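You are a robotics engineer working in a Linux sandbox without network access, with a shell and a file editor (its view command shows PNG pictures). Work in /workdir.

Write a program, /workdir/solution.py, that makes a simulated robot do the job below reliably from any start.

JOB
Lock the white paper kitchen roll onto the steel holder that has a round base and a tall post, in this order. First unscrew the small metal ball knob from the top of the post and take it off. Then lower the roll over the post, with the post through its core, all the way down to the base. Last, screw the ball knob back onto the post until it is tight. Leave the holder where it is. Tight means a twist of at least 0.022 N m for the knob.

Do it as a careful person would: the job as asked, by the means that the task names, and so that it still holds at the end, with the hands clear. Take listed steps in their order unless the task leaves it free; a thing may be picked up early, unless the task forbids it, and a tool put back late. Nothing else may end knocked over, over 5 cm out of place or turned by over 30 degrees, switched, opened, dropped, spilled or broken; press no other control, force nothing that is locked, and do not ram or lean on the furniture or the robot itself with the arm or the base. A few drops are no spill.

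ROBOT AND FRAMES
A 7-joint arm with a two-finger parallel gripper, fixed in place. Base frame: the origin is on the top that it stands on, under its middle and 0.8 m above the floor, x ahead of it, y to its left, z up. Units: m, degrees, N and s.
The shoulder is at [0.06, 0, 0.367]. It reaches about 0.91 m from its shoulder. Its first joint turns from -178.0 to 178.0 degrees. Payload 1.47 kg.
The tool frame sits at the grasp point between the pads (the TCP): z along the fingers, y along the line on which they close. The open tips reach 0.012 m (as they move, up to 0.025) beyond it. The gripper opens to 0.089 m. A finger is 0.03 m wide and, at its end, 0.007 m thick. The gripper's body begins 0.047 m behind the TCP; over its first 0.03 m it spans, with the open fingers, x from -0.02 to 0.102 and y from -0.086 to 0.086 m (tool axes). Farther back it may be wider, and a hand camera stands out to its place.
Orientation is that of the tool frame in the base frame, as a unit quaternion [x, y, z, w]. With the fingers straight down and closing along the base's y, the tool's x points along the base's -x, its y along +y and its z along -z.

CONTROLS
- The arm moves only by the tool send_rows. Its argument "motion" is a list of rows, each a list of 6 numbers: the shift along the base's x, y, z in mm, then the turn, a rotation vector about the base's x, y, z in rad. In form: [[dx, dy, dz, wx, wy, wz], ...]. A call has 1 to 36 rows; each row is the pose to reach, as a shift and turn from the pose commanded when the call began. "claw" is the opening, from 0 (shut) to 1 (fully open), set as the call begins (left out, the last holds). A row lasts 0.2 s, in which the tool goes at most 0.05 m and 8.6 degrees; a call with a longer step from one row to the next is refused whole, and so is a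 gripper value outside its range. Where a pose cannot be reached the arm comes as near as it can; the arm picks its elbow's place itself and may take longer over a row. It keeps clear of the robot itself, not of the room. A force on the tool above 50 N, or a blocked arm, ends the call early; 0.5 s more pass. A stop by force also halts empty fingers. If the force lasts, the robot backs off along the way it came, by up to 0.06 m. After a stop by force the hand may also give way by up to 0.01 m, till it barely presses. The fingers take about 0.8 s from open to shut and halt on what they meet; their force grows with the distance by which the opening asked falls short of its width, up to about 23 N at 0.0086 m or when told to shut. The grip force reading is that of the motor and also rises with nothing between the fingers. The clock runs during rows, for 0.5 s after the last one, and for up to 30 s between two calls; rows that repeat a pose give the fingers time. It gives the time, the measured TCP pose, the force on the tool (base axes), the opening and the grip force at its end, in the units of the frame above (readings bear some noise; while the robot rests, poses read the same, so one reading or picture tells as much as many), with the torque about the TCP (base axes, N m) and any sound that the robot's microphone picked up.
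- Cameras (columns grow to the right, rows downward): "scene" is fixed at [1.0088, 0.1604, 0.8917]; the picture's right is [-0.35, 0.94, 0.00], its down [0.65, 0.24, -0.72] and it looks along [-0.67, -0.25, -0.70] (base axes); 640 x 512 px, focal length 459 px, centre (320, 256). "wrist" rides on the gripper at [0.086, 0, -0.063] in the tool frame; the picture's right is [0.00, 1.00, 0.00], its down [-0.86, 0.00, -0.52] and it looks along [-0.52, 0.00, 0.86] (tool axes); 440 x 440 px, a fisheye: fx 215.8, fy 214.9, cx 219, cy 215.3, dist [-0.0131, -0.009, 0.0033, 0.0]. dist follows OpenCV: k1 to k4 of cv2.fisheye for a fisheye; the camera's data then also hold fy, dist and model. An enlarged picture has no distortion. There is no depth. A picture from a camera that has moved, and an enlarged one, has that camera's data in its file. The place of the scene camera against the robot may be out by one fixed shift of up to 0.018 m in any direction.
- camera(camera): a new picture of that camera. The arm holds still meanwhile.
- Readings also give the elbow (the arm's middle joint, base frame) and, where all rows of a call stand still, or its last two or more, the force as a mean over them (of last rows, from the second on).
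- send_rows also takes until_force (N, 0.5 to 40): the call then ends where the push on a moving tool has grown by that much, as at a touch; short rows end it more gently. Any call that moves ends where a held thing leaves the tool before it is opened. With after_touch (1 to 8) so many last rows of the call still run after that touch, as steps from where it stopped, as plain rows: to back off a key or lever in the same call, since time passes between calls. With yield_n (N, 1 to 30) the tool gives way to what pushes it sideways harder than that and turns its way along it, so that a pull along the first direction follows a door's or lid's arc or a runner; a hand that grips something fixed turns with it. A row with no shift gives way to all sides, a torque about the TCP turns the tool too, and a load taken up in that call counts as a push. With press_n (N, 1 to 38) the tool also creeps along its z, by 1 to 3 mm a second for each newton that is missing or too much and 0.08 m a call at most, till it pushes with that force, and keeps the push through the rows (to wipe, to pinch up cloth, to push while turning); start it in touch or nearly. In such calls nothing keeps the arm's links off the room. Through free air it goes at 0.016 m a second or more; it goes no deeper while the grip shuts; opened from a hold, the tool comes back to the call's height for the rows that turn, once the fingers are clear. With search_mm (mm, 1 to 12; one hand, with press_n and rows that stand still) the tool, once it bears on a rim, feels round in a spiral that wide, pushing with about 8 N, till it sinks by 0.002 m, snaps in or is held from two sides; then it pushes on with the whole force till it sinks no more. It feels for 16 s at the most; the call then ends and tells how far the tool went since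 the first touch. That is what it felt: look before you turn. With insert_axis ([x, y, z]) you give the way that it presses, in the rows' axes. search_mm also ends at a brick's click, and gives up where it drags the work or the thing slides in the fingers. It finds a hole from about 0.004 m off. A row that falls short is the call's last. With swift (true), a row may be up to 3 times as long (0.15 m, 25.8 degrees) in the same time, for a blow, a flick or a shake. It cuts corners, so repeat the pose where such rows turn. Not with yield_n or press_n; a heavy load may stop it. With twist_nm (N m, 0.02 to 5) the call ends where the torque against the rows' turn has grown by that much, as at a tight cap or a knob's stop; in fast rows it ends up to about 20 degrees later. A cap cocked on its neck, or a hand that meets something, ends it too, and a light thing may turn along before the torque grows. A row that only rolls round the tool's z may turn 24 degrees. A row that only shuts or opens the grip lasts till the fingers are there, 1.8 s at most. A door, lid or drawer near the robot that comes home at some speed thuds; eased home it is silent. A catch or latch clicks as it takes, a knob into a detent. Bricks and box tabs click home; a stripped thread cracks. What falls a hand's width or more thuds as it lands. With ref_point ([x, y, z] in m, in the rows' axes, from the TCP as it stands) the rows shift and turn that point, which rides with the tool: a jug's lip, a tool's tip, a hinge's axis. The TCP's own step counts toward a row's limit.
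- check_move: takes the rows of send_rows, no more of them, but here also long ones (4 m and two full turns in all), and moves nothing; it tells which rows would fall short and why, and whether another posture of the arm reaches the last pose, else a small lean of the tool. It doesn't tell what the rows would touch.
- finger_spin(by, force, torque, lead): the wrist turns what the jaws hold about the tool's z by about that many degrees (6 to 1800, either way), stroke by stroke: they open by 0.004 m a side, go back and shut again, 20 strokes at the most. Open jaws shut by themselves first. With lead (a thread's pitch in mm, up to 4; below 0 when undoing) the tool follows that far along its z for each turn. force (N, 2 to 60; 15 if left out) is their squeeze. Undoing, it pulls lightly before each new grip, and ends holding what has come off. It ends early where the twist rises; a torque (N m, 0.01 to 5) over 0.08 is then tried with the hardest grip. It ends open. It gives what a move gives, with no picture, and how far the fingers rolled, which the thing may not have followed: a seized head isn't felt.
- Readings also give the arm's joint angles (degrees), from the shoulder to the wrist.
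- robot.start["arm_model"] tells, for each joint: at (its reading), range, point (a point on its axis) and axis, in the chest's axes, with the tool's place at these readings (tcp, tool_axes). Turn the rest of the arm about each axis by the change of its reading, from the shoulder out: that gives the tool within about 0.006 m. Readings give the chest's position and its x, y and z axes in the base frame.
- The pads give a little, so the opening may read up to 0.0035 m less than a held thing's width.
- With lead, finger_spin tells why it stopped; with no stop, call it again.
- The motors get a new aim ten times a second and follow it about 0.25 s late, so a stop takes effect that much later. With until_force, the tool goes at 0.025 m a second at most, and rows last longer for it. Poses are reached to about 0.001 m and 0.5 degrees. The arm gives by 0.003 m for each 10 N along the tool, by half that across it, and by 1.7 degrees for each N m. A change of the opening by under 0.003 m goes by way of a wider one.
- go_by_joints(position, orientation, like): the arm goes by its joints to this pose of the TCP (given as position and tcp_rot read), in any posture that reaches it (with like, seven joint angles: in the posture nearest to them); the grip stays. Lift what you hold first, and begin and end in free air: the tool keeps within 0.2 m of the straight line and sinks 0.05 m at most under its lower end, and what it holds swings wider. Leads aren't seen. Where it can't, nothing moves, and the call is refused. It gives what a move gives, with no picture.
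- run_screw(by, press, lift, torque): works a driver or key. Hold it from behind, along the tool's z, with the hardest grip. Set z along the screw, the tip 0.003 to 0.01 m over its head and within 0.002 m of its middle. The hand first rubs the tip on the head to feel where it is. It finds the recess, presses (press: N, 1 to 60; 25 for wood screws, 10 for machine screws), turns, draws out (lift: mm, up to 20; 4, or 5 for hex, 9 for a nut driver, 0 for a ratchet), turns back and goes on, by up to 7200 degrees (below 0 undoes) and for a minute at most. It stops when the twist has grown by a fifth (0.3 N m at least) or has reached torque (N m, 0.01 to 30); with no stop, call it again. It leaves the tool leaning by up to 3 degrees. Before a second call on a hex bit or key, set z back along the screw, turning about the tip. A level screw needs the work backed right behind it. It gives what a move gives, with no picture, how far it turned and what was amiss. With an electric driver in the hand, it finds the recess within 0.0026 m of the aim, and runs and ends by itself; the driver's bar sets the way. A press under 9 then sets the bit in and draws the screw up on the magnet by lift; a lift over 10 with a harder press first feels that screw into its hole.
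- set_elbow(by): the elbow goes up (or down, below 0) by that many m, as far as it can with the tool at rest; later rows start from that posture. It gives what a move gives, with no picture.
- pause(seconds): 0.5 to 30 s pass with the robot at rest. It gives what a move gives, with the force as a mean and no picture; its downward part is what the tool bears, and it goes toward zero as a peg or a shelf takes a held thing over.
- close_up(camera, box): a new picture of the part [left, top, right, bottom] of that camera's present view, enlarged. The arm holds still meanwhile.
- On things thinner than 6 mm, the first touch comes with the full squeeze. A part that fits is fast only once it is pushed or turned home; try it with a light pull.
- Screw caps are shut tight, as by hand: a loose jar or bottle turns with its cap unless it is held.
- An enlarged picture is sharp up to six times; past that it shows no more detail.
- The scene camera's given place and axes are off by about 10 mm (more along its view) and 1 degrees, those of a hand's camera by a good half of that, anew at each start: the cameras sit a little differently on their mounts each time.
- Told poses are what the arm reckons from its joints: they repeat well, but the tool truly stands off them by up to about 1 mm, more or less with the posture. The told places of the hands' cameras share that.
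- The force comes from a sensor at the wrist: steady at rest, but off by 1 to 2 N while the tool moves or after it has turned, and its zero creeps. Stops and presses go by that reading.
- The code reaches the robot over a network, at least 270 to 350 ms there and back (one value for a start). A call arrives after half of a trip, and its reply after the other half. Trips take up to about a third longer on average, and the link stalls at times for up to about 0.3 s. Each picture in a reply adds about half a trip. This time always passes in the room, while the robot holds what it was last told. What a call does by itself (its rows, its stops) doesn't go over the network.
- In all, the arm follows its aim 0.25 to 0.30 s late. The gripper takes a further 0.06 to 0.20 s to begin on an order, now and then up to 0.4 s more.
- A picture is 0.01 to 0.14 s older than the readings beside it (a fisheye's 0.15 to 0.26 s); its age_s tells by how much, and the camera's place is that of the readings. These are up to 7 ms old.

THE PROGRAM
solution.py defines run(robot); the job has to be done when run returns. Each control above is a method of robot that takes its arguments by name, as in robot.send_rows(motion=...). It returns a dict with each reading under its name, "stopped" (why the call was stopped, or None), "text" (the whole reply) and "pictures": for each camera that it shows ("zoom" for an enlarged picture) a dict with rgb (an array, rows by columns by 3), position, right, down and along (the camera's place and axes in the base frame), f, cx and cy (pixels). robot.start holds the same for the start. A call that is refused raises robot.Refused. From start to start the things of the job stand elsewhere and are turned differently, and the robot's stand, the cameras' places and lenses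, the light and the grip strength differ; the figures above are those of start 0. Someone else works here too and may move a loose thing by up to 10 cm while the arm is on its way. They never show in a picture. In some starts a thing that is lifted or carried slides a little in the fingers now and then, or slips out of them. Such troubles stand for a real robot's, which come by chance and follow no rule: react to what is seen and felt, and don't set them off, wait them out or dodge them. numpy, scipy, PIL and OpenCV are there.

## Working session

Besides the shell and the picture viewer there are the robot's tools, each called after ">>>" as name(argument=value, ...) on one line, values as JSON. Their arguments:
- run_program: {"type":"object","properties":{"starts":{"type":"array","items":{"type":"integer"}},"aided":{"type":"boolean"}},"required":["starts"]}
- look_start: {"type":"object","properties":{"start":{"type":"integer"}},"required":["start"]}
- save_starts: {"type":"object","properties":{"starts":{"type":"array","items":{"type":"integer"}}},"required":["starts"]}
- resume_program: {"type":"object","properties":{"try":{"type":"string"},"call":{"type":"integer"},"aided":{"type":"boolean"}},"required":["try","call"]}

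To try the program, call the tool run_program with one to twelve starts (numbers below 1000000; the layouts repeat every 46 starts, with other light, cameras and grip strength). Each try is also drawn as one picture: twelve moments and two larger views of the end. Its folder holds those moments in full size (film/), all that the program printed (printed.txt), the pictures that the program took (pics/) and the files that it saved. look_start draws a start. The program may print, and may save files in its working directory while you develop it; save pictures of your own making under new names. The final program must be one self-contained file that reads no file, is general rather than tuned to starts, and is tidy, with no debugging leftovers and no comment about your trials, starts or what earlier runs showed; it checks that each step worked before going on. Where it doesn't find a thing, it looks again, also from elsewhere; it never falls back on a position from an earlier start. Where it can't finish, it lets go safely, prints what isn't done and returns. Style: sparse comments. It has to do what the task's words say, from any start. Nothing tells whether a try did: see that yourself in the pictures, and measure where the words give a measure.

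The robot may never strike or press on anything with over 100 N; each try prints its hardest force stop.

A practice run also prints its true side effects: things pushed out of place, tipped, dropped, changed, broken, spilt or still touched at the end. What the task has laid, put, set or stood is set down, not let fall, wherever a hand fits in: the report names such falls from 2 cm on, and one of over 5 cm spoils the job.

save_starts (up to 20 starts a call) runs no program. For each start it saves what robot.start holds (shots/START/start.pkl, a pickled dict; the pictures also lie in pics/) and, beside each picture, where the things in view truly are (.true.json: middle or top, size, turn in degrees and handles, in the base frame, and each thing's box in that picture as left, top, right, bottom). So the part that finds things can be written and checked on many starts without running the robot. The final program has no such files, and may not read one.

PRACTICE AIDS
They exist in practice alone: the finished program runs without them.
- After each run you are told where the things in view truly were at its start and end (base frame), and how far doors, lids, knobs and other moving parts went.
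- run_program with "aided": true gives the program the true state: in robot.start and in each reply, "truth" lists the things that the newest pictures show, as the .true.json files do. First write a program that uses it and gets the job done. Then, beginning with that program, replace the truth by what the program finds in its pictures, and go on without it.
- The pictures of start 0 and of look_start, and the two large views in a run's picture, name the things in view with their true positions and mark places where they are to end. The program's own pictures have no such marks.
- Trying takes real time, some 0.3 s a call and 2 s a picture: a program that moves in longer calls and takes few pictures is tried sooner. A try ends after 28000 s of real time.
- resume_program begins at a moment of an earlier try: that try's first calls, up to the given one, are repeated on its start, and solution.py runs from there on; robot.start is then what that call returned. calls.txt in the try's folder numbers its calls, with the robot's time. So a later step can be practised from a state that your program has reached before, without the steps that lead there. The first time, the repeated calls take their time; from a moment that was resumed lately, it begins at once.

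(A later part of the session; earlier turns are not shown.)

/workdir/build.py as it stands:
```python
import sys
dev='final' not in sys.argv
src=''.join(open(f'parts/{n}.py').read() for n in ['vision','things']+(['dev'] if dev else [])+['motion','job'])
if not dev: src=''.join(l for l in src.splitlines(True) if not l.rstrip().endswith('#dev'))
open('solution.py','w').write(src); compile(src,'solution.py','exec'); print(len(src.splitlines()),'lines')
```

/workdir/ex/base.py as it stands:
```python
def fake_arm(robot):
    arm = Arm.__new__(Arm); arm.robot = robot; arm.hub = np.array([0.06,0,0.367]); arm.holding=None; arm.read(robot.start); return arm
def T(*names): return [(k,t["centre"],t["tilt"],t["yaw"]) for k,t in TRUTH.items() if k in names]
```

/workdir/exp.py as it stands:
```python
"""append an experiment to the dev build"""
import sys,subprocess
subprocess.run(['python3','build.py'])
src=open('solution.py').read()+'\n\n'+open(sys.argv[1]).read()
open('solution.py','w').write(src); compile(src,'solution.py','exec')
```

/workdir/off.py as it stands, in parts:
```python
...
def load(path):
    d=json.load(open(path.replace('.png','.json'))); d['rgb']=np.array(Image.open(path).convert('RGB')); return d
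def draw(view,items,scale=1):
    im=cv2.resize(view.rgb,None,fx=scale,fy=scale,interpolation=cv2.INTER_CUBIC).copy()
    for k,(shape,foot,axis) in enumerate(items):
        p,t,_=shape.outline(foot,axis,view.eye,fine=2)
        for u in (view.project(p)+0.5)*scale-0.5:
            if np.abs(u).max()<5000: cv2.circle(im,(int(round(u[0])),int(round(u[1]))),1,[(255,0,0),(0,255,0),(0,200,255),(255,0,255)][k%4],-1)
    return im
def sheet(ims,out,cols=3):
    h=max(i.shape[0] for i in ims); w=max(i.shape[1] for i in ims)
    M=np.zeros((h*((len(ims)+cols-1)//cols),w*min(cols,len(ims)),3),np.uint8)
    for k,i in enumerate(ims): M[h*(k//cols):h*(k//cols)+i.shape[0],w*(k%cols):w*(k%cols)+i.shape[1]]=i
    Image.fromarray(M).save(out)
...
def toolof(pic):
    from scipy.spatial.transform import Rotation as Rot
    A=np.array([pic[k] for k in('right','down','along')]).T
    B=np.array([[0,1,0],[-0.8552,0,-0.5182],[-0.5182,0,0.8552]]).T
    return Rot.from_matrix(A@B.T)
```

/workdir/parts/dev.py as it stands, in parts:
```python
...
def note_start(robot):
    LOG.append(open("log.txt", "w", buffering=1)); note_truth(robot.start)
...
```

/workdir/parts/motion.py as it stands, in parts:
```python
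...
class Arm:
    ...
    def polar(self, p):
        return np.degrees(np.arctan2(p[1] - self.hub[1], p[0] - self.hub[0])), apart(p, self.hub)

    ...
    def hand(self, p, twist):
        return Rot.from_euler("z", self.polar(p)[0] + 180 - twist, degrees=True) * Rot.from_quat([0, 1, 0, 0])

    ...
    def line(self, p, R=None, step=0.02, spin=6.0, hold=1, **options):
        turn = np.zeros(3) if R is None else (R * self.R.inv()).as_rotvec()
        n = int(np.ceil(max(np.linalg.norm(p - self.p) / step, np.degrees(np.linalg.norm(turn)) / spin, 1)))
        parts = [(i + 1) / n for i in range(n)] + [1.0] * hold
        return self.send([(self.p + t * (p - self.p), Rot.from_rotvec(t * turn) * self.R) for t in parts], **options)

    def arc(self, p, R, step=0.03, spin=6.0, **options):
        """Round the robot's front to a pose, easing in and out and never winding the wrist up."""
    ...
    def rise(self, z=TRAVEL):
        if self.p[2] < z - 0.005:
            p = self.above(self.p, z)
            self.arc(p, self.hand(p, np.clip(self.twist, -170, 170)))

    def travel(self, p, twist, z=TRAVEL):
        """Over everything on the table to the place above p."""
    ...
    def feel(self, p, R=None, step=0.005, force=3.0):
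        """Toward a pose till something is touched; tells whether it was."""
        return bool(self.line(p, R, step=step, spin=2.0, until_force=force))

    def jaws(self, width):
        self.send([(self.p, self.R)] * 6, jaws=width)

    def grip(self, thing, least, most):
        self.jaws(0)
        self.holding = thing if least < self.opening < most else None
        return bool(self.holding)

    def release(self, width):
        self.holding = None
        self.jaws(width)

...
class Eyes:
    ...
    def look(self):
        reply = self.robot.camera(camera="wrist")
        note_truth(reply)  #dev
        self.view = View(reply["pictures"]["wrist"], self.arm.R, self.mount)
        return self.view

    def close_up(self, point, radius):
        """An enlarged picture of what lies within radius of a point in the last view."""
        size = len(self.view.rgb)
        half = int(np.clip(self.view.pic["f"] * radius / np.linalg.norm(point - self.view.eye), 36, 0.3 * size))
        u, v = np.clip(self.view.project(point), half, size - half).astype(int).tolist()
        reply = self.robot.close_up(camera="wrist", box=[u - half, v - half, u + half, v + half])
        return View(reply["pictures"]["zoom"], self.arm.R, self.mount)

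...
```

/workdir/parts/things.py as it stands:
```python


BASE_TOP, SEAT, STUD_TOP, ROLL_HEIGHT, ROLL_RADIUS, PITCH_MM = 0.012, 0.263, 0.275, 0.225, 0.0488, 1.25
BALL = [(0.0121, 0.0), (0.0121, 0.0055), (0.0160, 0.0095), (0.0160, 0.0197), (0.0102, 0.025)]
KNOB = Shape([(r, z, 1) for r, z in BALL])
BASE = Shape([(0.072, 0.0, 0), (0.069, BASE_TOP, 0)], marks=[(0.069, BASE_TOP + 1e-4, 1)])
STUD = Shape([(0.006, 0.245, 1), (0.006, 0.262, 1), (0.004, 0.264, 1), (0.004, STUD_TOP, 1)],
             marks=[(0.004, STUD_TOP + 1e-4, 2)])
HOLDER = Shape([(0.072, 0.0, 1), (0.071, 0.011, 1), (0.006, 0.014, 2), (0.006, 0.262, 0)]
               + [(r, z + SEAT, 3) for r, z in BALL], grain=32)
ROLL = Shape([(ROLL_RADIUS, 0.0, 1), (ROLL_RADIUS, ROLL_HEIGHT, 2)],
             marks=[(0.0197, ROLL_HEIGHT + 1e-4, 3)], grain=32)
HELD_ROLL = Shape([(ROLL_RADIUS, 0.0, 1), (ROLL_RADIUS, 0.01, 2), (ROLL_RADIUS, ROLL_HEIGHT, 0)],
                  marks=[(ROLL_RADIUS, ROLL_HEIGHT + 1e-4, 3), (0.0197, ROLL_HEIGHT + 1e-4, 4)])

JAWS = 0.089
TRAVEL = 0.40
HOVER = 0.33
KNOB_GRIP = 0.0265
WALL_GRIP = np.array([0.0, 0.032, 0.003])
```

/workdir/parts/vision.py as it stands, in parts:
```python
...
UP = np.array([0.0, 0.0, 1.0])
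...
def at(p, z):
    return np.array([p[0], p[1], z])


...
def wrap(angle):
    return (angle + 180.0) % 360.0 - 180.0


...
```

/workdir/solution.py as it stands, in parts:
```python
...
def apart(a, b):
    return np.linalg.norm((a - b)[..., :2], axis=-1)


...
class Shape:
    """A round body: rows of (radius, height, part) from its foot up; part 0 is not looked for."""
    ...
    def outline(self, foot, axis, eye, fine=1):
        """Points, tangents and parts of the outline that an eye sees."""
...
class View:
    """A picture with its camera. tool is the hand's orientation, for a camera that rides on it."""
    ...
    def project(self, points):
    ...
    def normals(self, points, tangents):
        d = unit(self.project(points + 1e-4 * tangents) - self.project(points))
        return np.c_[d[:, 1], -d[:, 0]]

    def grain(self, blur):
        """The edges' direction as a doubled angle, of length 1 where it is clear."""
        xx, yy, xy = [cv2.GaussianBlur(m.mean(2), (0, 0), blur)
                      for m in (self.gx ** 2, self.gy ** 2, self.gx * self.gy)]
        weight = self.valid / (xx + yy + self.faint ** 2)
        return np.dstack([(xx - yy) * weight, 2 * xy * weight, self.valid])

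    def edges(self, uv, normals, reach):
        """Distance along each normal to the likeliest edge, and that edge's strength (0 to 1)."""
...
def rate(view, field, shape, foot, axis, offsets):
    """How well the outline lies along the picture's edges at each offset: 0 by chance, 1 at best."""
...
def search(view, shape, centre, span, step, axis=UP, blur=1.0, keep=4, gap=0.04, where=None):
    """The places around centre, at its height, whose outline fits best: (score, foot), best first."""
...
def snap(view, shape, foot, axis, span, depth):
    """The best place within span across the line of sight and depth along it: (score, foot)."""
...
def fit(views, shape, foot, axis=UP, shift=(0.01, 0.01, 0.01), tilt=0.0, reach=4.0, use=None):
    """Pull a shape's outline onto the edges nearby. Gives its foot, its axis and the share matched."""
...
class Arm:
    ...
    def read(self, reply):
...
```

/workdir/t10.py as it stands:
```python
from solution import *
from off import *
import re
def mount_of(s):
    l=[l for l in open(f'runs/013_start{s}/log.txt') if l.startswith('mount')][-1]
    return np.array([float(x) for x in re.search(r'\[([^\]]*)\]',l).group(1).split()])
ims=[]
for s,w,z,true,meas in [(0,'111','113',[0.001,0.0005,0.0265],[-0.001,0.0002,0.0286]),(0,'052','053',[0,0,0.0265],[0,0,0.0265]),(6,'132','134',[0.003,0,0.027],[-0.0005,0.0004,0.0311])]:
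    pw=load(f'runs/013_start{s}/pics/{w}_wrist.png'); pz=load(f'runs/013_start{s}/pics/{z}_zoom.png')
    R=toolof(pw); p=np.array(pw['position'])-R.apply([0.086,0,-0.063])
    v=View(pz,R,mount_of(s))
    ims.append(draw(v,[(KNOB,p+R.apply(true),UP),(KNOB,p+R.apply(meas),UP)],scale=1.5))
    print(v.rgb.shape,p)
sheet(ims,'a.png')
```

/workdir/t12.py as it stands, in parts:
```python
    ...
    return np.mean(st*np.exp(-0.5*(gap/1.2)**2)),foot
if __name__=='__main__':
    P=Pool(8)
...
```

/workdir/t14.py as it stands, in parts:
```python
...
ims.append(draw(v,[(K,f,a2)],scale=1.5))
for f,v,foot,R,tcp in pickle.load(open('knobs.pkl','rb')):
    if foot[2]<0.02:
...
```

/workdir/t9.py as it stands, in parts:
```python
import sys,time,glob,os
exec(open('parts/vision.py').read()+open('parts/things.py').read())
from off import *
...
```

View /workdir/a.png

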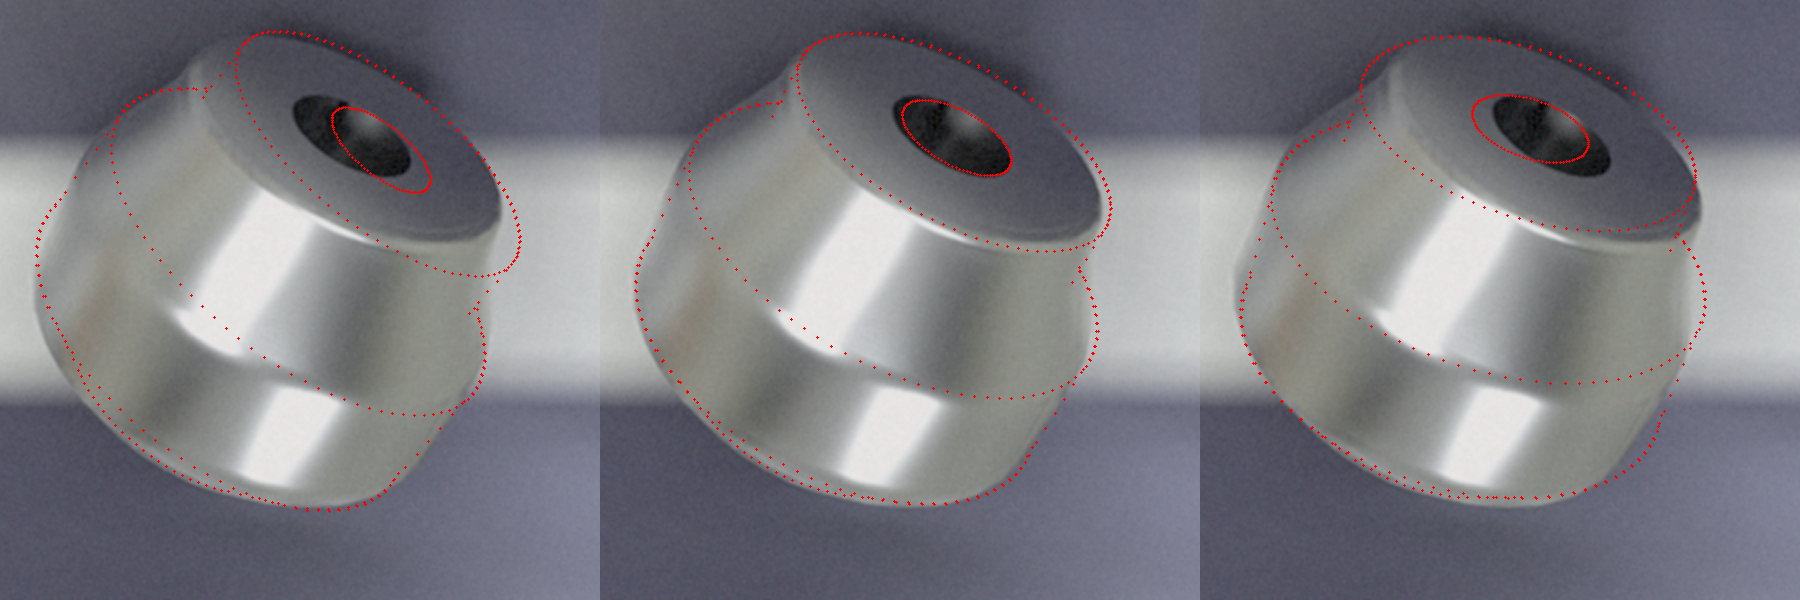

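```bash
cd /workdir && tail -1 runs/015_start0/calls.txt; cat ex/base.py > ex/tip.py; cat >> ex/tip.py <<'E'
def run(robot):
    import pickle
    note_start(robot)
    arm = fake_arm(robot); eyes = Eyes(arm); eyes.mount=np.array([-0.0002,0.0051,-0.0052,-0.0015,0.0024,-0.0014]); data=[]
    def pitched(p,tw,pi): return arm.hand(p,tw)*Rot.from_euler("y",pi,degrees=True)
    def knob():
        eyes.look(); t=TRUTH["knob"]; return np.array(t["centre"]),t
    def snapit(tag,rad):
        c,t=knob(); data.append((tag,eyes.close_up(c,rad).pic,arm.R.as_quat(),t))
    def views(tag,tws,far):
        c,t=knob()
        for tw in tws:
            arm.arc(at(c,0.075),arm.hand(c,tw),spin=8,jaws=0.05); snapit(tag,0.033)
        arm.line(at(c,0.4),step=0.04)
        for tw in far:
            arm.arc(at(c+[0.03,0.02,0],0.4),arm.hand(c,tw),spin=8); snapit(tag+" far",0.16); snapit(tag+" farzoom",0.03)
    def turn(axis_yaw,p1,p2,tw2):
        c,t=knob(); tw=wrap(arm.polar(c)[0]-axis_yaw); R=pitched(c,tw,p1); l=np.radians(p1)
        p=c-R.apply([0,0,(0.002+0.0245*np.cos(l)+0.015*abs(np.sin(l))-c[2])/np.cos(l)])
        arm.arc(at(p,HOVER),R,jaws=0.05)
        r=robot.check_move(motion=[np.r_[(p-arm.p)*1000*k,0,0,0].tolist() for k in (0.5,1)]); print({k:str(v)[:150] for k,v in r.items()})
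        arm.line(p+0.05*UP,R,step=0.025); snapit("pre",0.033); print("tw",round(tw),"feel",arm.feel(p,R,step=0.003,force=4),arm.grip("knob",0.02,0.036),arm.opening,arm.joints)
        arm.line(at(p,HOVER)); s=np.array([0.55,0.03,0]); R=pitched(s,tw2,p2); arm.arc(at(s,HOVER),R)
        r=robot.check_move(motion=[np.r_[(at(s,0.028)-arm.p)*1000*k,0,0,0].tolist() for k in (0.5,1)]); print(r["text"][:200])
        arm.line(at(s,0.045),R); snapit("held",0.033); print("touch",arm.feel(at(s,0.02),R,step=0.001),arm.p,arm.joints,T("knob")); arm.release(0.05); arm.line(at(s,HOVER)); arm.rise(); knob(); print(T("knob"))
    try:
        views("lying",(-135,-100,-60,-20,20,60,100,135),(90,0,-90))
        turn(159+180,-22,55,-90)
        views("second",(-60,30),(0,))
        c,t=knob()
        turn(10,-22,55,60)
        views("third",(-60,30),(0,))
        c,t=knob()
        turn(t["yaw"]-90,-22,55,0)
    finally:
        pickle.dump(data,open("tip.pkl","wb"))
E
python3 exp.py ex/tip.py
```

```text
118 406.5 s close_up
1117 lines
```

>>> resume_program(try="015_start0", call=118, aided=true)

```text
start 0: the program crashed; ended at 632 s after 119 calls; force stops 0; side effects: roll stand/cap tipped; roll stand/cap is still touched; roll stand/cap was dropped, not set down; picture: runs/016_start0/film.png
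truly, at the start (base frame, m): kitchen roll stand middle [0.302, -0.07, 0.138], turned -73.0 degrees; kitchen roll middle [0.739, -0.04, 0.113], turned 85.0 degrees; knob middle [0.302, -0.07, 0.275], turned -73.0 degrees
truly, at the end (base frame, m): kitchen roll stand middle [0.302, -0.07, 0.138], turned -73.0 degrees; kitchen roll middle [0.304, -0.063, 0.125], turned -16.0 degrees; knob middle [0.566, 0.032, 0.105], turned 111.0 degrees; bun top middle [0.613, 0.241, 0.031]; lettuce leaf middle [0.5, 0.238, 0.025], its own corners [[0.467, 0.195, 0.024], [0.52, 0.19, 0.022], [0.546, 0.275, 0.037], [0.461, 0.268, 0.03]], 100% lying open; lettuce leaf middle [0.496, 0.237, 0.021], its own corners [[0.445, 0.212, 0.019], [0.529, 0.186, 0.021], [0.524, 0.278, 0.027], [0.449, 0.276, 0.023]], 100% lying open; tomato slice middle [0.394, 0.21, 0.022]; bamboo board middle [0.43, 0.276, 0.01], turned 5.0 degrees; bun bottom middle [0.268, 0.218, 0.028]; bun top middle [0.595, 0.369, 0.03]; tomato slice middle [0.38, 0.345, 0.022]; bun bottom middle [0.267, 0.321, 0.028]; slotted turner middle [0.908, 0.172, 0.02], turned 0.0 degrees
], 'size': [0.148, 0.148, 0.275], 'yaw': -73.0, 'tilt': 0, 'foot_top_z': [0.0, 0.275]}, ", 'pictures': '{}'}
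tw 5 feel False True 0.0324 [19.1, 55.3, -41.1, 102.2, 40.1, 63.5, -21.9]
every row is in reach
touch True [0.5502 0.0293 0.0265] [2.9, 57.0, -23.0, 99.4, 72.6, 80.2, -159.0] [('knob', [0.549, 0.043, 0.018], 167, -50.0)]
[('knob', [0.548, 0.039, 0.013], 180, -52.0)]
{'stopped': 'None', 'text': 'every row is in reach', 'every row is in reach': '', 'truth': "[{'name': 'kitchen roll stand', 'centre': [0.302, -0.07, 0.138], 'size': [0.148, 0.148, 0.275], 'yaw': -73.0, 'tilt': 0, 'foot_top_z': [0.0, 0.275]}, ", 'pictures': '{}'}
tw -5 feel False True 0.032 [37.3, 58.4, -39.0, 93.6, 34.8, 65.1, -25.6]
every row is in reach
touch True [0.5504 0.0299 0.0293] [83.6, 79.1, -53.6, 127.1, 14.0, 9.8, 97.3] [('knob', [0.559, 0.016, 0.018], 103, -139.0)]
[('knob', [0.554, 0.019, 0.016], 90, -147.0)]
{'stopped': 'None', 'text': 'every row is in reach', 'every row is in reach': '', 'truth': "[{'name': 'kitchen roll stand', 'centre': [0.302, -0.07, 0.138], 'size': [0.148, 0.148, 0.275], 'yaw': -73.0, 'tilt': 0, 'foot_top_z': [0.0, 0.275]}, ", 'pictures': '{}'}
tw -121 feel False True 0.0324 [43.1, 43.9, -32.1, 128.6, 2.1, 6.9, -105.3]
would fall short: row 2 (row 2: joint 5 at its end (1 is at the shoulder); short by 0.019 m and 0.0 degrees; another posture of the arm reaches the last pose)
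Traceback (most recent call last):
  File "solution.py", line 1156, in run
    turn(t["yaw"]-90,-22,55,0)
    ~~~~^^^^^^^^^^^^^^^^^^^^^^
  File "solution.py", line 1147, in turn
    arm.line(at(s,0.045),R); snapit("held",0.033); print("touch",arm.feel(at(s,0.02),R,step=0.001),arm.p,arm.joints,T("knob")); arm.release(0.05); arm.line(at(s,HOVER)); arm.rise(); knob(); print(T("knob"))
    ~~~~~~~~^^^^^^^^^^^^^^^
  File "solution.py", line 442, in line
    return self.send([(self.p + t * (p - self.p), Rot.from_rotvec(t * turn) * self.R) for t in parts], **options)
           ~~~~~~~~~^^^^^^^^^^^^^^^^^^^^^^^^^^^^^^^^^^^^^^^^^^^^^^^^^^^^^^^^^^^^^^^^^^^^^^^^^^^^^^^^^^^^^^^^^^^^^
  File "solution.py", line 430, in send
    raise Trouble(f"the arm was {stopped}")
<run_path>.Trouble: the arm was stopped in row 13: the arm was blocked; the commanded pose is now the measured one
```

```bash
cd /workdir && python3 build.py && cp runs/016_start0/tip.pkl . && cat > t16.py <<'E'
from solution import *
from off import *
import pickle
from multiprocessing import Pool
M=np.array([-0.0002,0.0051,-0.0052,-0.0015,0.0024,-0.0014])
def axis_of(t):
    if t['tilt']>150: return -UP
    a=np.radians(t['yaw']-90); return np.array([np.cos(a),np.sin(a),0])
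tip=[(tag,View(pic,Rot.from_quat(q),M),np.array(t['centre']),axis_of(t)) for tag,pic,q,t in pickle.load(open('tip.pkl','rb')) if tag!='held']
old=[('up',v,foot+0.0125*UP,UP) for f,v,foot,R,tcp in pickle.load(open('knobs.pkl','rb'))][::2]
def mk(x): return Shape([(x[0],0,1),(x[1],x[2],1),(x[6],x[3],1),(0.016,x[4],1),(x[5],0.025,1)],marks=[(x[7],-1e-4,2)])
near=[d for d in tip if 'far' not in d[0]]+old
def one(a):
    x,k=a; tag,v,c,ax=near[k]; S=mk(x)
    foot,ax,sh=fit([v],S,c-S.middle*ax,ax,shift=[0.004]*3,tilt=3*(tag!='up'),reach=10)
    p,t,_=S.outline(foot,ax,v.eye,fine=3); gap,st=v.edges(v.project(p),v.normals(p,t),3)
    return np.mean(st*np.exp(-0.5*(gap/1.2)**2)),foot,ax
if __name__=='__main__':
    P=Pool(2)
    def ev(x): 
        r=P.map(one,[(x,k) for k in range(len(near))]); return np.mean([a[0] for a in r]),r
    print(ev(np.array([0.0121,0.0121,0.0055,0.0095,0.0197,0.0102,0.016,0.0045]))[0])
    x=np.array([0.0119,0.0122,0.002,0.0105,0.0197,0.0102,0.016,0.0045]); best,r=ev(x); print(best)
    for step in (0.0006,0.0003):
        imp=True
        while imp:
            imp=False
            for i in range(8):
                for d in (step,-step):
                    y=x.copy(); y[i]+=d*(0.5 if i in(0,6,7) else 1); s,f=ev(y)
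                    if s>best+1e-3: x,best,r,imp=y,s,f,True; break
        print(step,best,x)
    S=mk(x); ims=[]
    for (tag,v,c,ax),(s,foot,a) in list(zip(near,r))[:15]:
        print(tag,round(s,2),foot+S.middle*a-c,a-ax); u=np.clip(v.project(c).astype(int),160,280)
        ims.append(draw(v,[(S,foot,a)])[u[1]-160:u[1]+160,u[0]-160:u[0]+160])
    print(np.mean([a[0] for a in r[15:]])); sheet(ims,'a.png',5)
E
time OMP_NUM_THREADS=1 python3 t16.py
```

```text
1117 lines
0.5607007443914674
0.5565821693301618
0.0006 0.5913786922551039 [0.0116 0.0128 0.0026 0.0105 0.0197 0.0102 0.016  0.0045]
0.0003 0.605639660942693 [0.0118 0.0128 0.0026 0.0102 0.0197 0.0102 0.016  0.0045]
lying 0.65 [-0.0003  0.0003  0.0006] [ 0.0027  0.0068 -0.0137]
lying 0.56 [-0.0001  0.001   0.0012] [0.0001 0.     0.0143]
lying 0.6 [ 0.      0.0001 -0.    ] [0.0003 0.0007 0.0018]
lying 0.63 [0.0004 0.0001 0.0005] [0.001  0.0025 0.0064]
lying 0.61 [ 0.0004 -0.0006  0.0007] [-0.0002 -0.0006  0.0064]
lying 0.69 [ 0.0003 -0.0002 -0.0001] [-0.0014 -0.0037  0.003 ]
lying 0.58 [-0.      0.0002 -0.0008] [-0.0034 -0.0097  0.0241]
lying 0.59 [-0.0001 -0.0003  0.0005] [ 0.0023  0.0058 -0.0046]
pre 0.71 [ 0.0005 -0.0003 -0.0002] [-0.     -0.0001 -0.0033]
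second 0.71 [0.0002 0.0001 0.0005] [-0.0078 -0.0191  0.0002]
second 0.68 [ 0.0006 -0.0006  0.0007] [-0.0141  0.0113  0.0002]
pre 0.76 [ 0.0006 -0.0001 -0.0002] [-0.0023  0.002   0.    ]
third 0.37 [0.0003 0.0007 0.0009] [-0.0196 -0.0137 -0.0327]
third 0.24 [0.0008 0.0003 0.0013] [0.0122 0.0078 0.0045]
pre 0.23 [-0.0022  0.0038  0.0052] [0.0105 0.0026 0.0834]
0.6269420225578107
real	0m16.997s
user	0m29.351s
sys	0m0.545s
```

View /workdir/a.png

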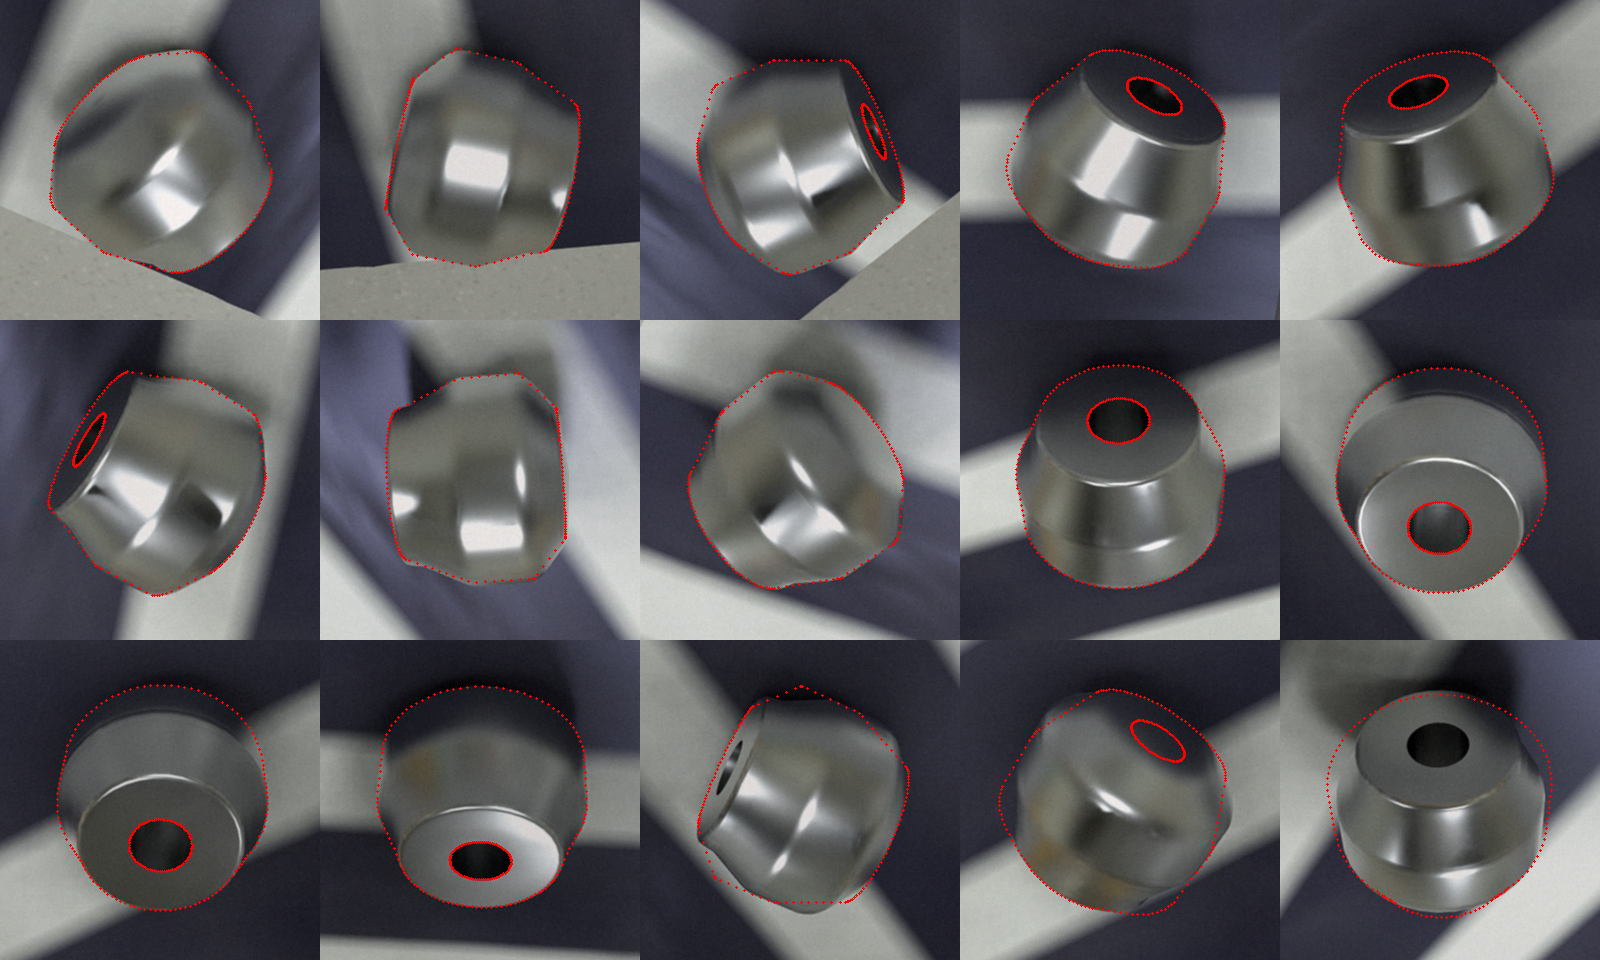

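```bash
cd /workdir && python3 - <<'E'
s=open('parts/things.py').read()
import re
s=re.sub(r'BALL = .*\nKNOB = .*\n','BALL = [(0.0118, 0.0), (0.0160, 0.0102), (0.0160, 0.0197), (0.0102, 0.025)]\nKNOB = Shape([(r, z, 1) for r, z in BALL], marks=[(0.0045, -1e-4, 2)])\n',s)
open('parts/things.py','w').write(s)
E
python3 build.py; python3 t13.py | grep -v old | cut -c1-100 | awk 'NR%2==0'; cat > t17.py <<'E'
from solution import *
from off import *
import pickle,time
from multiprocessing import Pool
M=np.array([-0.0002,0.0051,-0.0052,-0.0015,0.0024,-0.0014])
def axis_of(tag,t):
    if t['tilt']>150: return -UP
    a=np.radians(t['yaw']-90); return np.array([np.cos(a),np.sin(a),0])*(-1 if t['yaw']==-147 else 1)
tip=[(tag,View(pic,Rot.from_quat(q),M),np.array(t['centre']),axis_of(tag,t)) for tag,pic,q,t in pickle.load(open('tip.pkl','rb')) if tag!='held']
old=[('up',v,foot+0.0125*UP,UP) for f,v,foot,R,tcp in pickle.load(open('knobs.pkl','rb')) if foot[2]<0.02]
def level(n,full=360): return [np.array([np.cos(a),np.sin(a),0]) for a in np.radians(np.arange(n)*full/n)]
def classify(v,c,span=0.005,depth=0.01):
    out=[]; px=v.pic['f']/np.linalg.norm(c-v.eye); field=v.grain(0.9)
    for a in [UP,-UP]+level(16):
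        s,f=snap(v,KNOB,c-KNOB.middle*a,a,span,depth)
        f,a2,sh=fit([v],KNOB,f,a,shift=[depth/2]*3,tilt=2 if a[2] else 8,reach=max(0.002*px,3))
        out.append((float(rate(v,field,KNOB,f,a2,np.zeros((1,3)))[0]),f+KNOB.middle*a2,a2))
    out.sort(key=lambda o:-o[0]); return out
def job(k):
    tag,v,c,ax=(tip+old)[k]; t=time.time()
    if tag.endswith('far'):
        res=[]
        for axes in ([UP],[UP,-UP]+level(6)):
            al=[]
            for a in axes:
                step=2*np.linalg.norm(c-v.eye)/v.pic['f']
                al+=[(s,f+KNOB.middle*a) for s,f in search(v,KNOB,at(c,0.0145)+[0.01,0.013,0]-KNOB.middle*a,0.15,step,axis=a,blur=1.2,gap=0.02)]
            res.append((round(max([s for s,p in al if apart(p,c)<0.01],default=0),2),round(max(s for s,p in al if apart(p,c)>0.02),2)))
        return tag,'true/false',res,round(time.time()-t,1)
    o=classify(v,c+[0.002,-0.002,0.002]); s,p,a=o[0]
    other=max(x[0] for x in o if x[2]@a<0.8)
    return tag,round(s,2),'next',round(other,2),'angle',round(np.degrees(np.arccos(min(1,a@ax)))),((p-c)*1000).round(1).tolist(),round(time.time()-t,1)
if __name__=='__main__':
    for r in Pool(2).map(job,range(len(tip+old))): print(*r)
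E
OMP_NUM_THREADS=1 python3 t17.py
```

```text
1117 lines
    113_zoom.png 0.8 0.88 [-0.      0.      0.0265] true 0.001 , 0.0005, 0.0265
    132_zoom.png 0.81 0.87 [0.     0.0001 0.0264] true 0.0009, 0.    , 0.026 
    122_zoom.png 0.84 0.87 [-0.0001  0.0004  0.0266] true  0.0002, -0.0001,  0.0271
    140_zoom.png 0.83 0.86 [-0.      0.0004  0.0266] true 0.0009, 0.    , 0.0268
    134_zoom.png 0.81 0.77 [0.0026 0.     0.0272] true  0.003 , -0.0001,  0.027 
    081_zoom.png 0.86 0.83 [-0.0009 -0.0001  0.0275] true 0.0002, 0.0002, 0.0269
    145_zoom.png 0.8 0.81 [ 0.0003 -0.0001  0.0273] true  0.0012, -0.0001,  0.0264
lying 0.83 next 0.51 angle 1 [-0.2, 0.2, 0.4] 1.0
lying 0.76 next 0.64 angle 1 [-0.1, 1.0, 1.2] 0.9
lying 0.64 next 0.48 angle 11 [-6.6, -3.4, -9.1] 0.9
lying 0.75 next 0.52 angle 0 [0.4, 0.1, 0.5] 0.9
lying 0.7 next 0.45 angle 0 [0.4, -0.6, 0.7] 1.0
lying 0.8 next 0.58 angle 0 [0.3, -0.2, -0.0] 1.0
lying 0.78 next 0.69 angle 3 [0.6, 1.1, -2.5] 0.9
lying 0.76 next 0.52 angle 1 [-0.1, -0.3, 0.4] 0.9
lying far true/false [(0.54, 0.45), (0.54, 0.71)] 1.5
lying farzoom 0.81 next 0.71 angle 0 [0.1, 1.7, -9.6] 0.8
lying far true/false [(0.49, 0.5), (0.49, 0.74)] 2.0
lying farzoom 0.6 next 0.54 angle 8 [-5.5, 0.5, -15.3] 0.8
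lying far true/false [(0.63, 0.45), (0.64, 0.75)] 2.2
lying farzoom 0.83 next 0.73 angle 2 [-0.6, -1.5, -3.6] 0.8
pre 0.78 next 0.59 angle 0 [0.4, -0.2, -0.2] 0.9
second 0.82 next 0.67 angle 1 [0.2, 0.1, 0.6] 0.9
second 0.74 next 0.48 angle 1 [0.5, -0.6, 0.6] 0.9
second far true/false [(0.45, 0.41), (0.48, 0.65)] 2.1
second farzoom 0.53 next 0.52 angle 88 [2.4, -4.6, 14.1] 0.9
pre 0.81 next 0.55 angle 0 [0.6, -0.1, -0.2] 1.0
third 0.73 next 0.51 angle 1 [0.3, -0.1, -0.0] 1.0
third 0.7 next 0.54 angle 1 [0.4, 0.2, -0.5] 1.0
third far true/false [(0.54, 0.4), (0.65, 0.64)] 2.2
third farzoom 0.74 next 0.72 angle 176 [-3.2, -0.3, -9.7] 0.8
pre 0.84 next 0.58 angle 0 [0.1, -0.1, -0.0] 1.0
up 0.88 next 0.65 angle 0 [-1.1, 0.1, -2.9] 1.1
up 0.88 next 0.74 angle 2 [-1.3, 0.5, -3.6] 1.1
up 0.8 next 0.67 angle 1 [-1.3, 1.0, -3.7] 1.2
up 0.75 next 0.63 angle 1 [-1.4, 1.1, -3.8] 1.0
up 0.69 next 0.55 angle 0 [0.2, -0.6, -1.6] 1.1
```

```bash
cd /workdir && cat > t18.py <<'E'
from t17 import *
P=Shape([(r,z,1) for r,z in BALL])
far=[d for d in tip if d[0].endswith('far')]
for s,w,z,c in ((0,'092','093',[0.584,0.044,0.0125]),(4,'102','103',[0.696,-0.092,0.0125]),(6,'093','094',[0.415,-0.292,0.0125]),(6,'114','115',[0.342,-0.285,0.0125])):
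    far.append(('up',View(load(f'runs/013_start{s}/pics/{z}_zoom.png'),toolof(load(f'runs/013_start{s}/pics/{w}_wrist.png')),__import__('t10m').mount_of(s)),np.array(c),UP))
ims=[]
for tag,v,c,ax in far:
    res=[]
    for axes,blur in (([UP],1.2),([UP],2.0),([UP,-UP]+level(8),1.2),([UP,-UP]+level(8),1.8),([UP]+level(4,180),1.5)):
        al=[]
        for a in axes:
            step=2*np.linalg.norm(c-v.eye)/v.pic['f']
            al+=[(s,f+KNOB.middle*a) for s,f in search(v,P,at(c,0.0145)+[0.01,0.013,0]-KNOB.middle*a,0.15,step,axis=a,blur=blur,gap=0.02)]
        bad=max([x for x in al if apart(x[1],c)>0.02],key=lambda x:x[0])
        res.append((round(max([s for s,p in al if apart(p,c)<0.01],default=0),2),round(bad[0],2)))
    print(tag,res); ims.append(draw(v,[(P,bad[1]-0.0125*UP,UP)]))
sheet(ims,'a.png',5)
E
sed -n '1,6p' t10.py > t10m.py; OMP_NUM_THREADS=1 python3 t18.py
```

```text
lying far [(0.54, 0.45), (0.53, 0.45), (0.55, 0.62), (0.54, 0.6), (0.54, 0.6)]
lying far [(0.49, 0.5), (0.48, 0.51), (0.51, 0.67), (0.5, 0.66), (0.49, 0.66)]
lying far [(0.63, 0.45), (0.62, 0.48), (0.65, 0.67), (0.63, 0.65), (0.64, 0.65)]
second far [(0.45, 0.41), (0.42, 0.42), (0.54, 0.56), (0.49, 0.59), (0.5, 0.58)]
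third far [(0.54, 0.4), (0.52, 0.39), (0.56, 0.54), (0.55, 0.57), (0.53, 0.56)]
up [(0.71, 0.41), (0.67, 0.4), (0.73, 0.54), (0.69, 0.58), (0.7, 0.57)]
up [(0.87, 0.48), (0.85, 0.47), (0.87, 0.71), (0.86, 0.69), (0.86, 0.7)]
up [(0.82, 0.44), (0.79, 0.43), (0.82, 0.64), (0.81, 0.64), (0.81, 0.63)]
up [(0.85, 0.38), (0.84, 0.43), (0.86, 0.64), (0.85, 0.63), (0.84, 0.63)]
```

View /workdir/a.png

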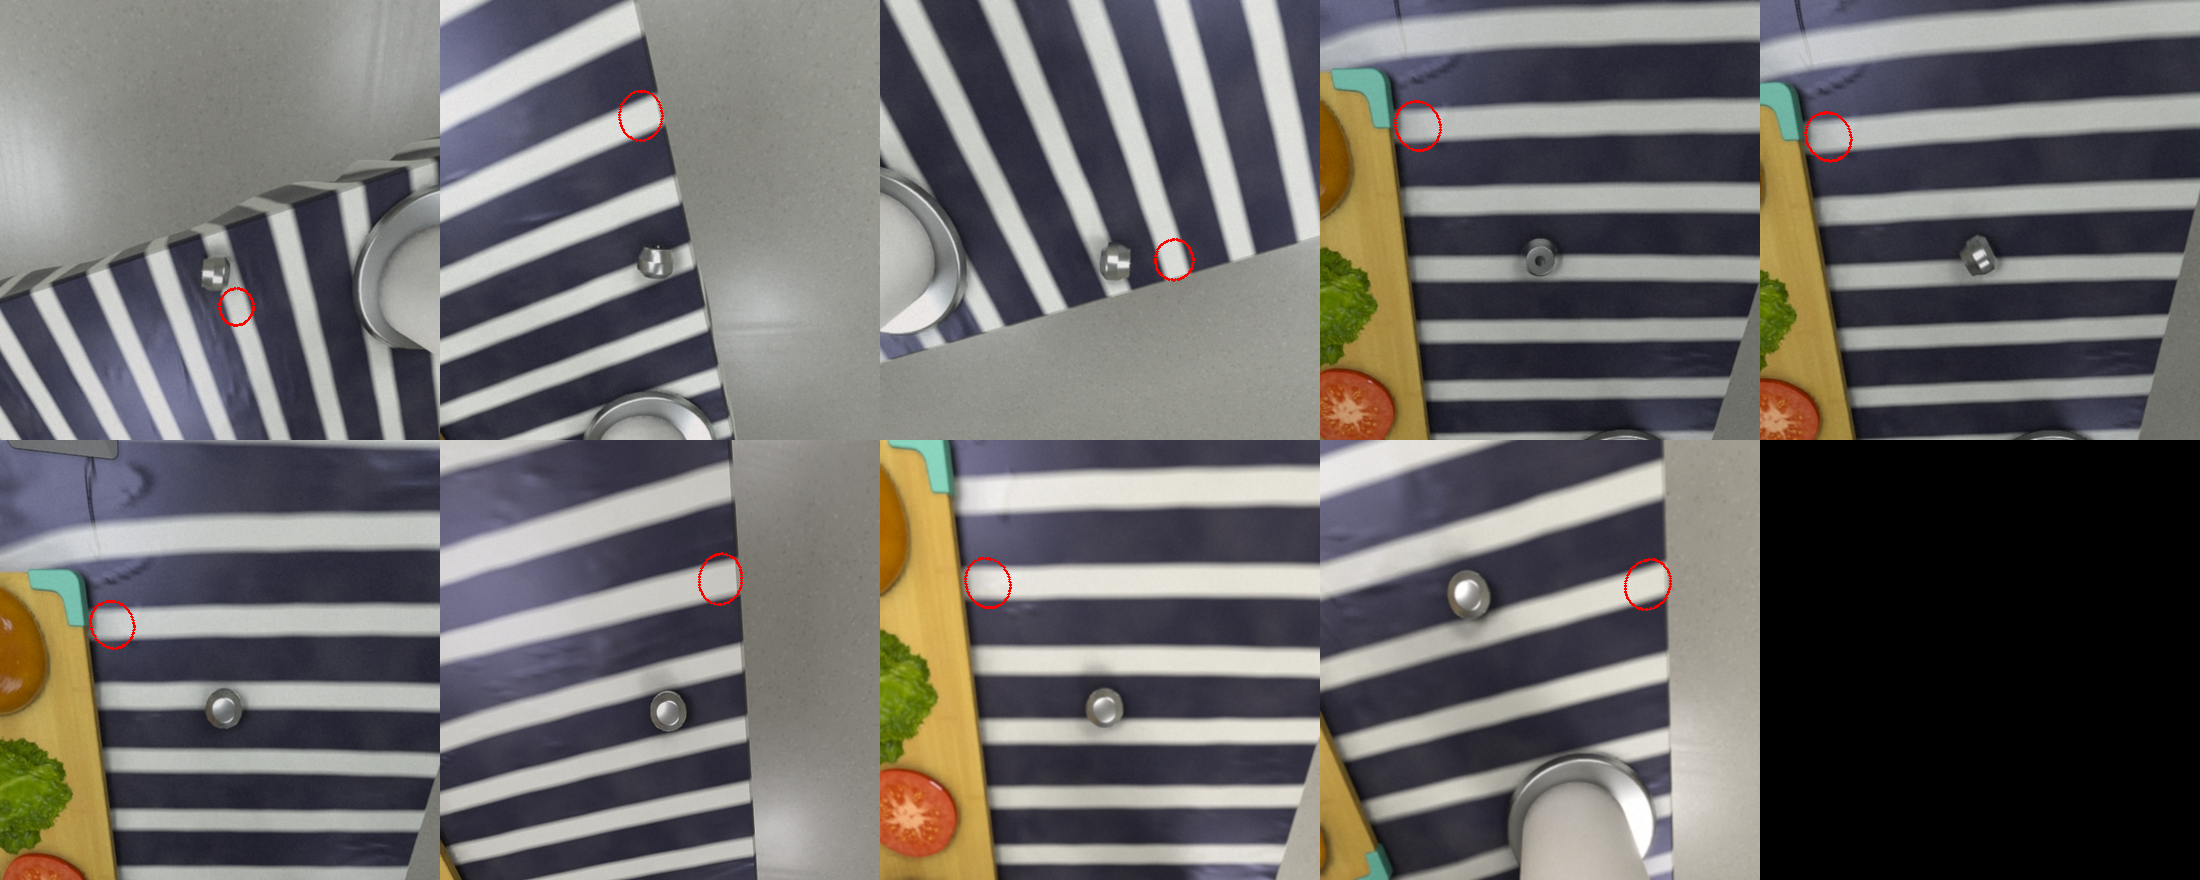

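```bash
cd /workdir && grep -n "282.5 s\|285.5 s" runs/013_start8/calls.txt; cat ex/base.py > ex/lie.py; cat >> ex/lie.py <<'E'
def run(robot):
    import pickle
    note_start(robot)
    arm = fake_arm(robot); eyes = Eyes(arm); eyes.mount=np.array([-0.0059,0.0036,0.0071,-0.0111,-0.0012,-0.001]); data=[]
    def pitched(p,tw,pi): return arm.hand(p,tw)*Rot.from_euler("y",pi,degrees=True)
    def roll(tag):
        eyes.look(); t=TRUTH["roll"]; data.append((tag,eyes.view.pic,arm.R.as_quat(),t)); print(tag,t["centre"],t["tilt"],t["yaw"],arm.p,arm.opening,arm.force); return np.array(t["centre"]),t
    try:
        arm.arc(at(arm.p,0.4),arm.hand(arm.p,0),jaws=JAWS); c,t=roll("from holder")
        arm.travel(c,90); c,t=roll("above")
        if t["tilt"]<80 or c[2]<0: return
        yaw=(t["yaw"]-90+90)%180-90; a=np.array([np.cos(np.radians(yaw)),np.sin(np.radians(yaw)),0])
        tw=wrap(arm.polar(c)[0]-yaw); g=c-0.0*a; R=arm.hand(c,tw)
        arm.travel(c,tw); roll("aligned")
        arm.arc(at(g,0.3),R); arm.line(at(g,0.15),R); roll("low")
        print("touch",arm.feel(at(g,0.06),R,step=0.002,force=5),arm.p,arm.force)
        arm.line(arm.p-0.002*UP,hold=3); print(arm.p,arm.force)
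        arm.jaws(0); roll("shut")
        arm.line(arm.p+0.03*UP,step=0.005,hold=3); roll("lifted")
        if TRUTH["roll"]["centre"][2]<0.06: return
        arm.line(at(arm.p,0.2),step=0.01); roll("high")
        s=np.array([0.62,0.0,0.22])
        for pi in (0,40,80):
            arm.arc(s,pitched(s,-90,pi),step=0.015,spin=3); roll(f"pitch {pi}"); print(arm.joints)
        print("touch",arm.feel(at(s,0.09),step=0.002,force=2.5)); roll("down"); print(arm.joints)
        arm.jaws(JAWS); roll("open")
        arm.line(arm.p-arm.R.apply([0,0,0.05]),step=0.005); roll("back")
        arm.line(at(arm.p,0.4)); roll("up")
    finally:
        pickle.dump(data,open("lie.pkl","wb"))
E
python3 exp.py ex/lie.py
```

```text
59:59 282.5 s send_rows
60:60 285.5 s send_rows
1117 lines
```

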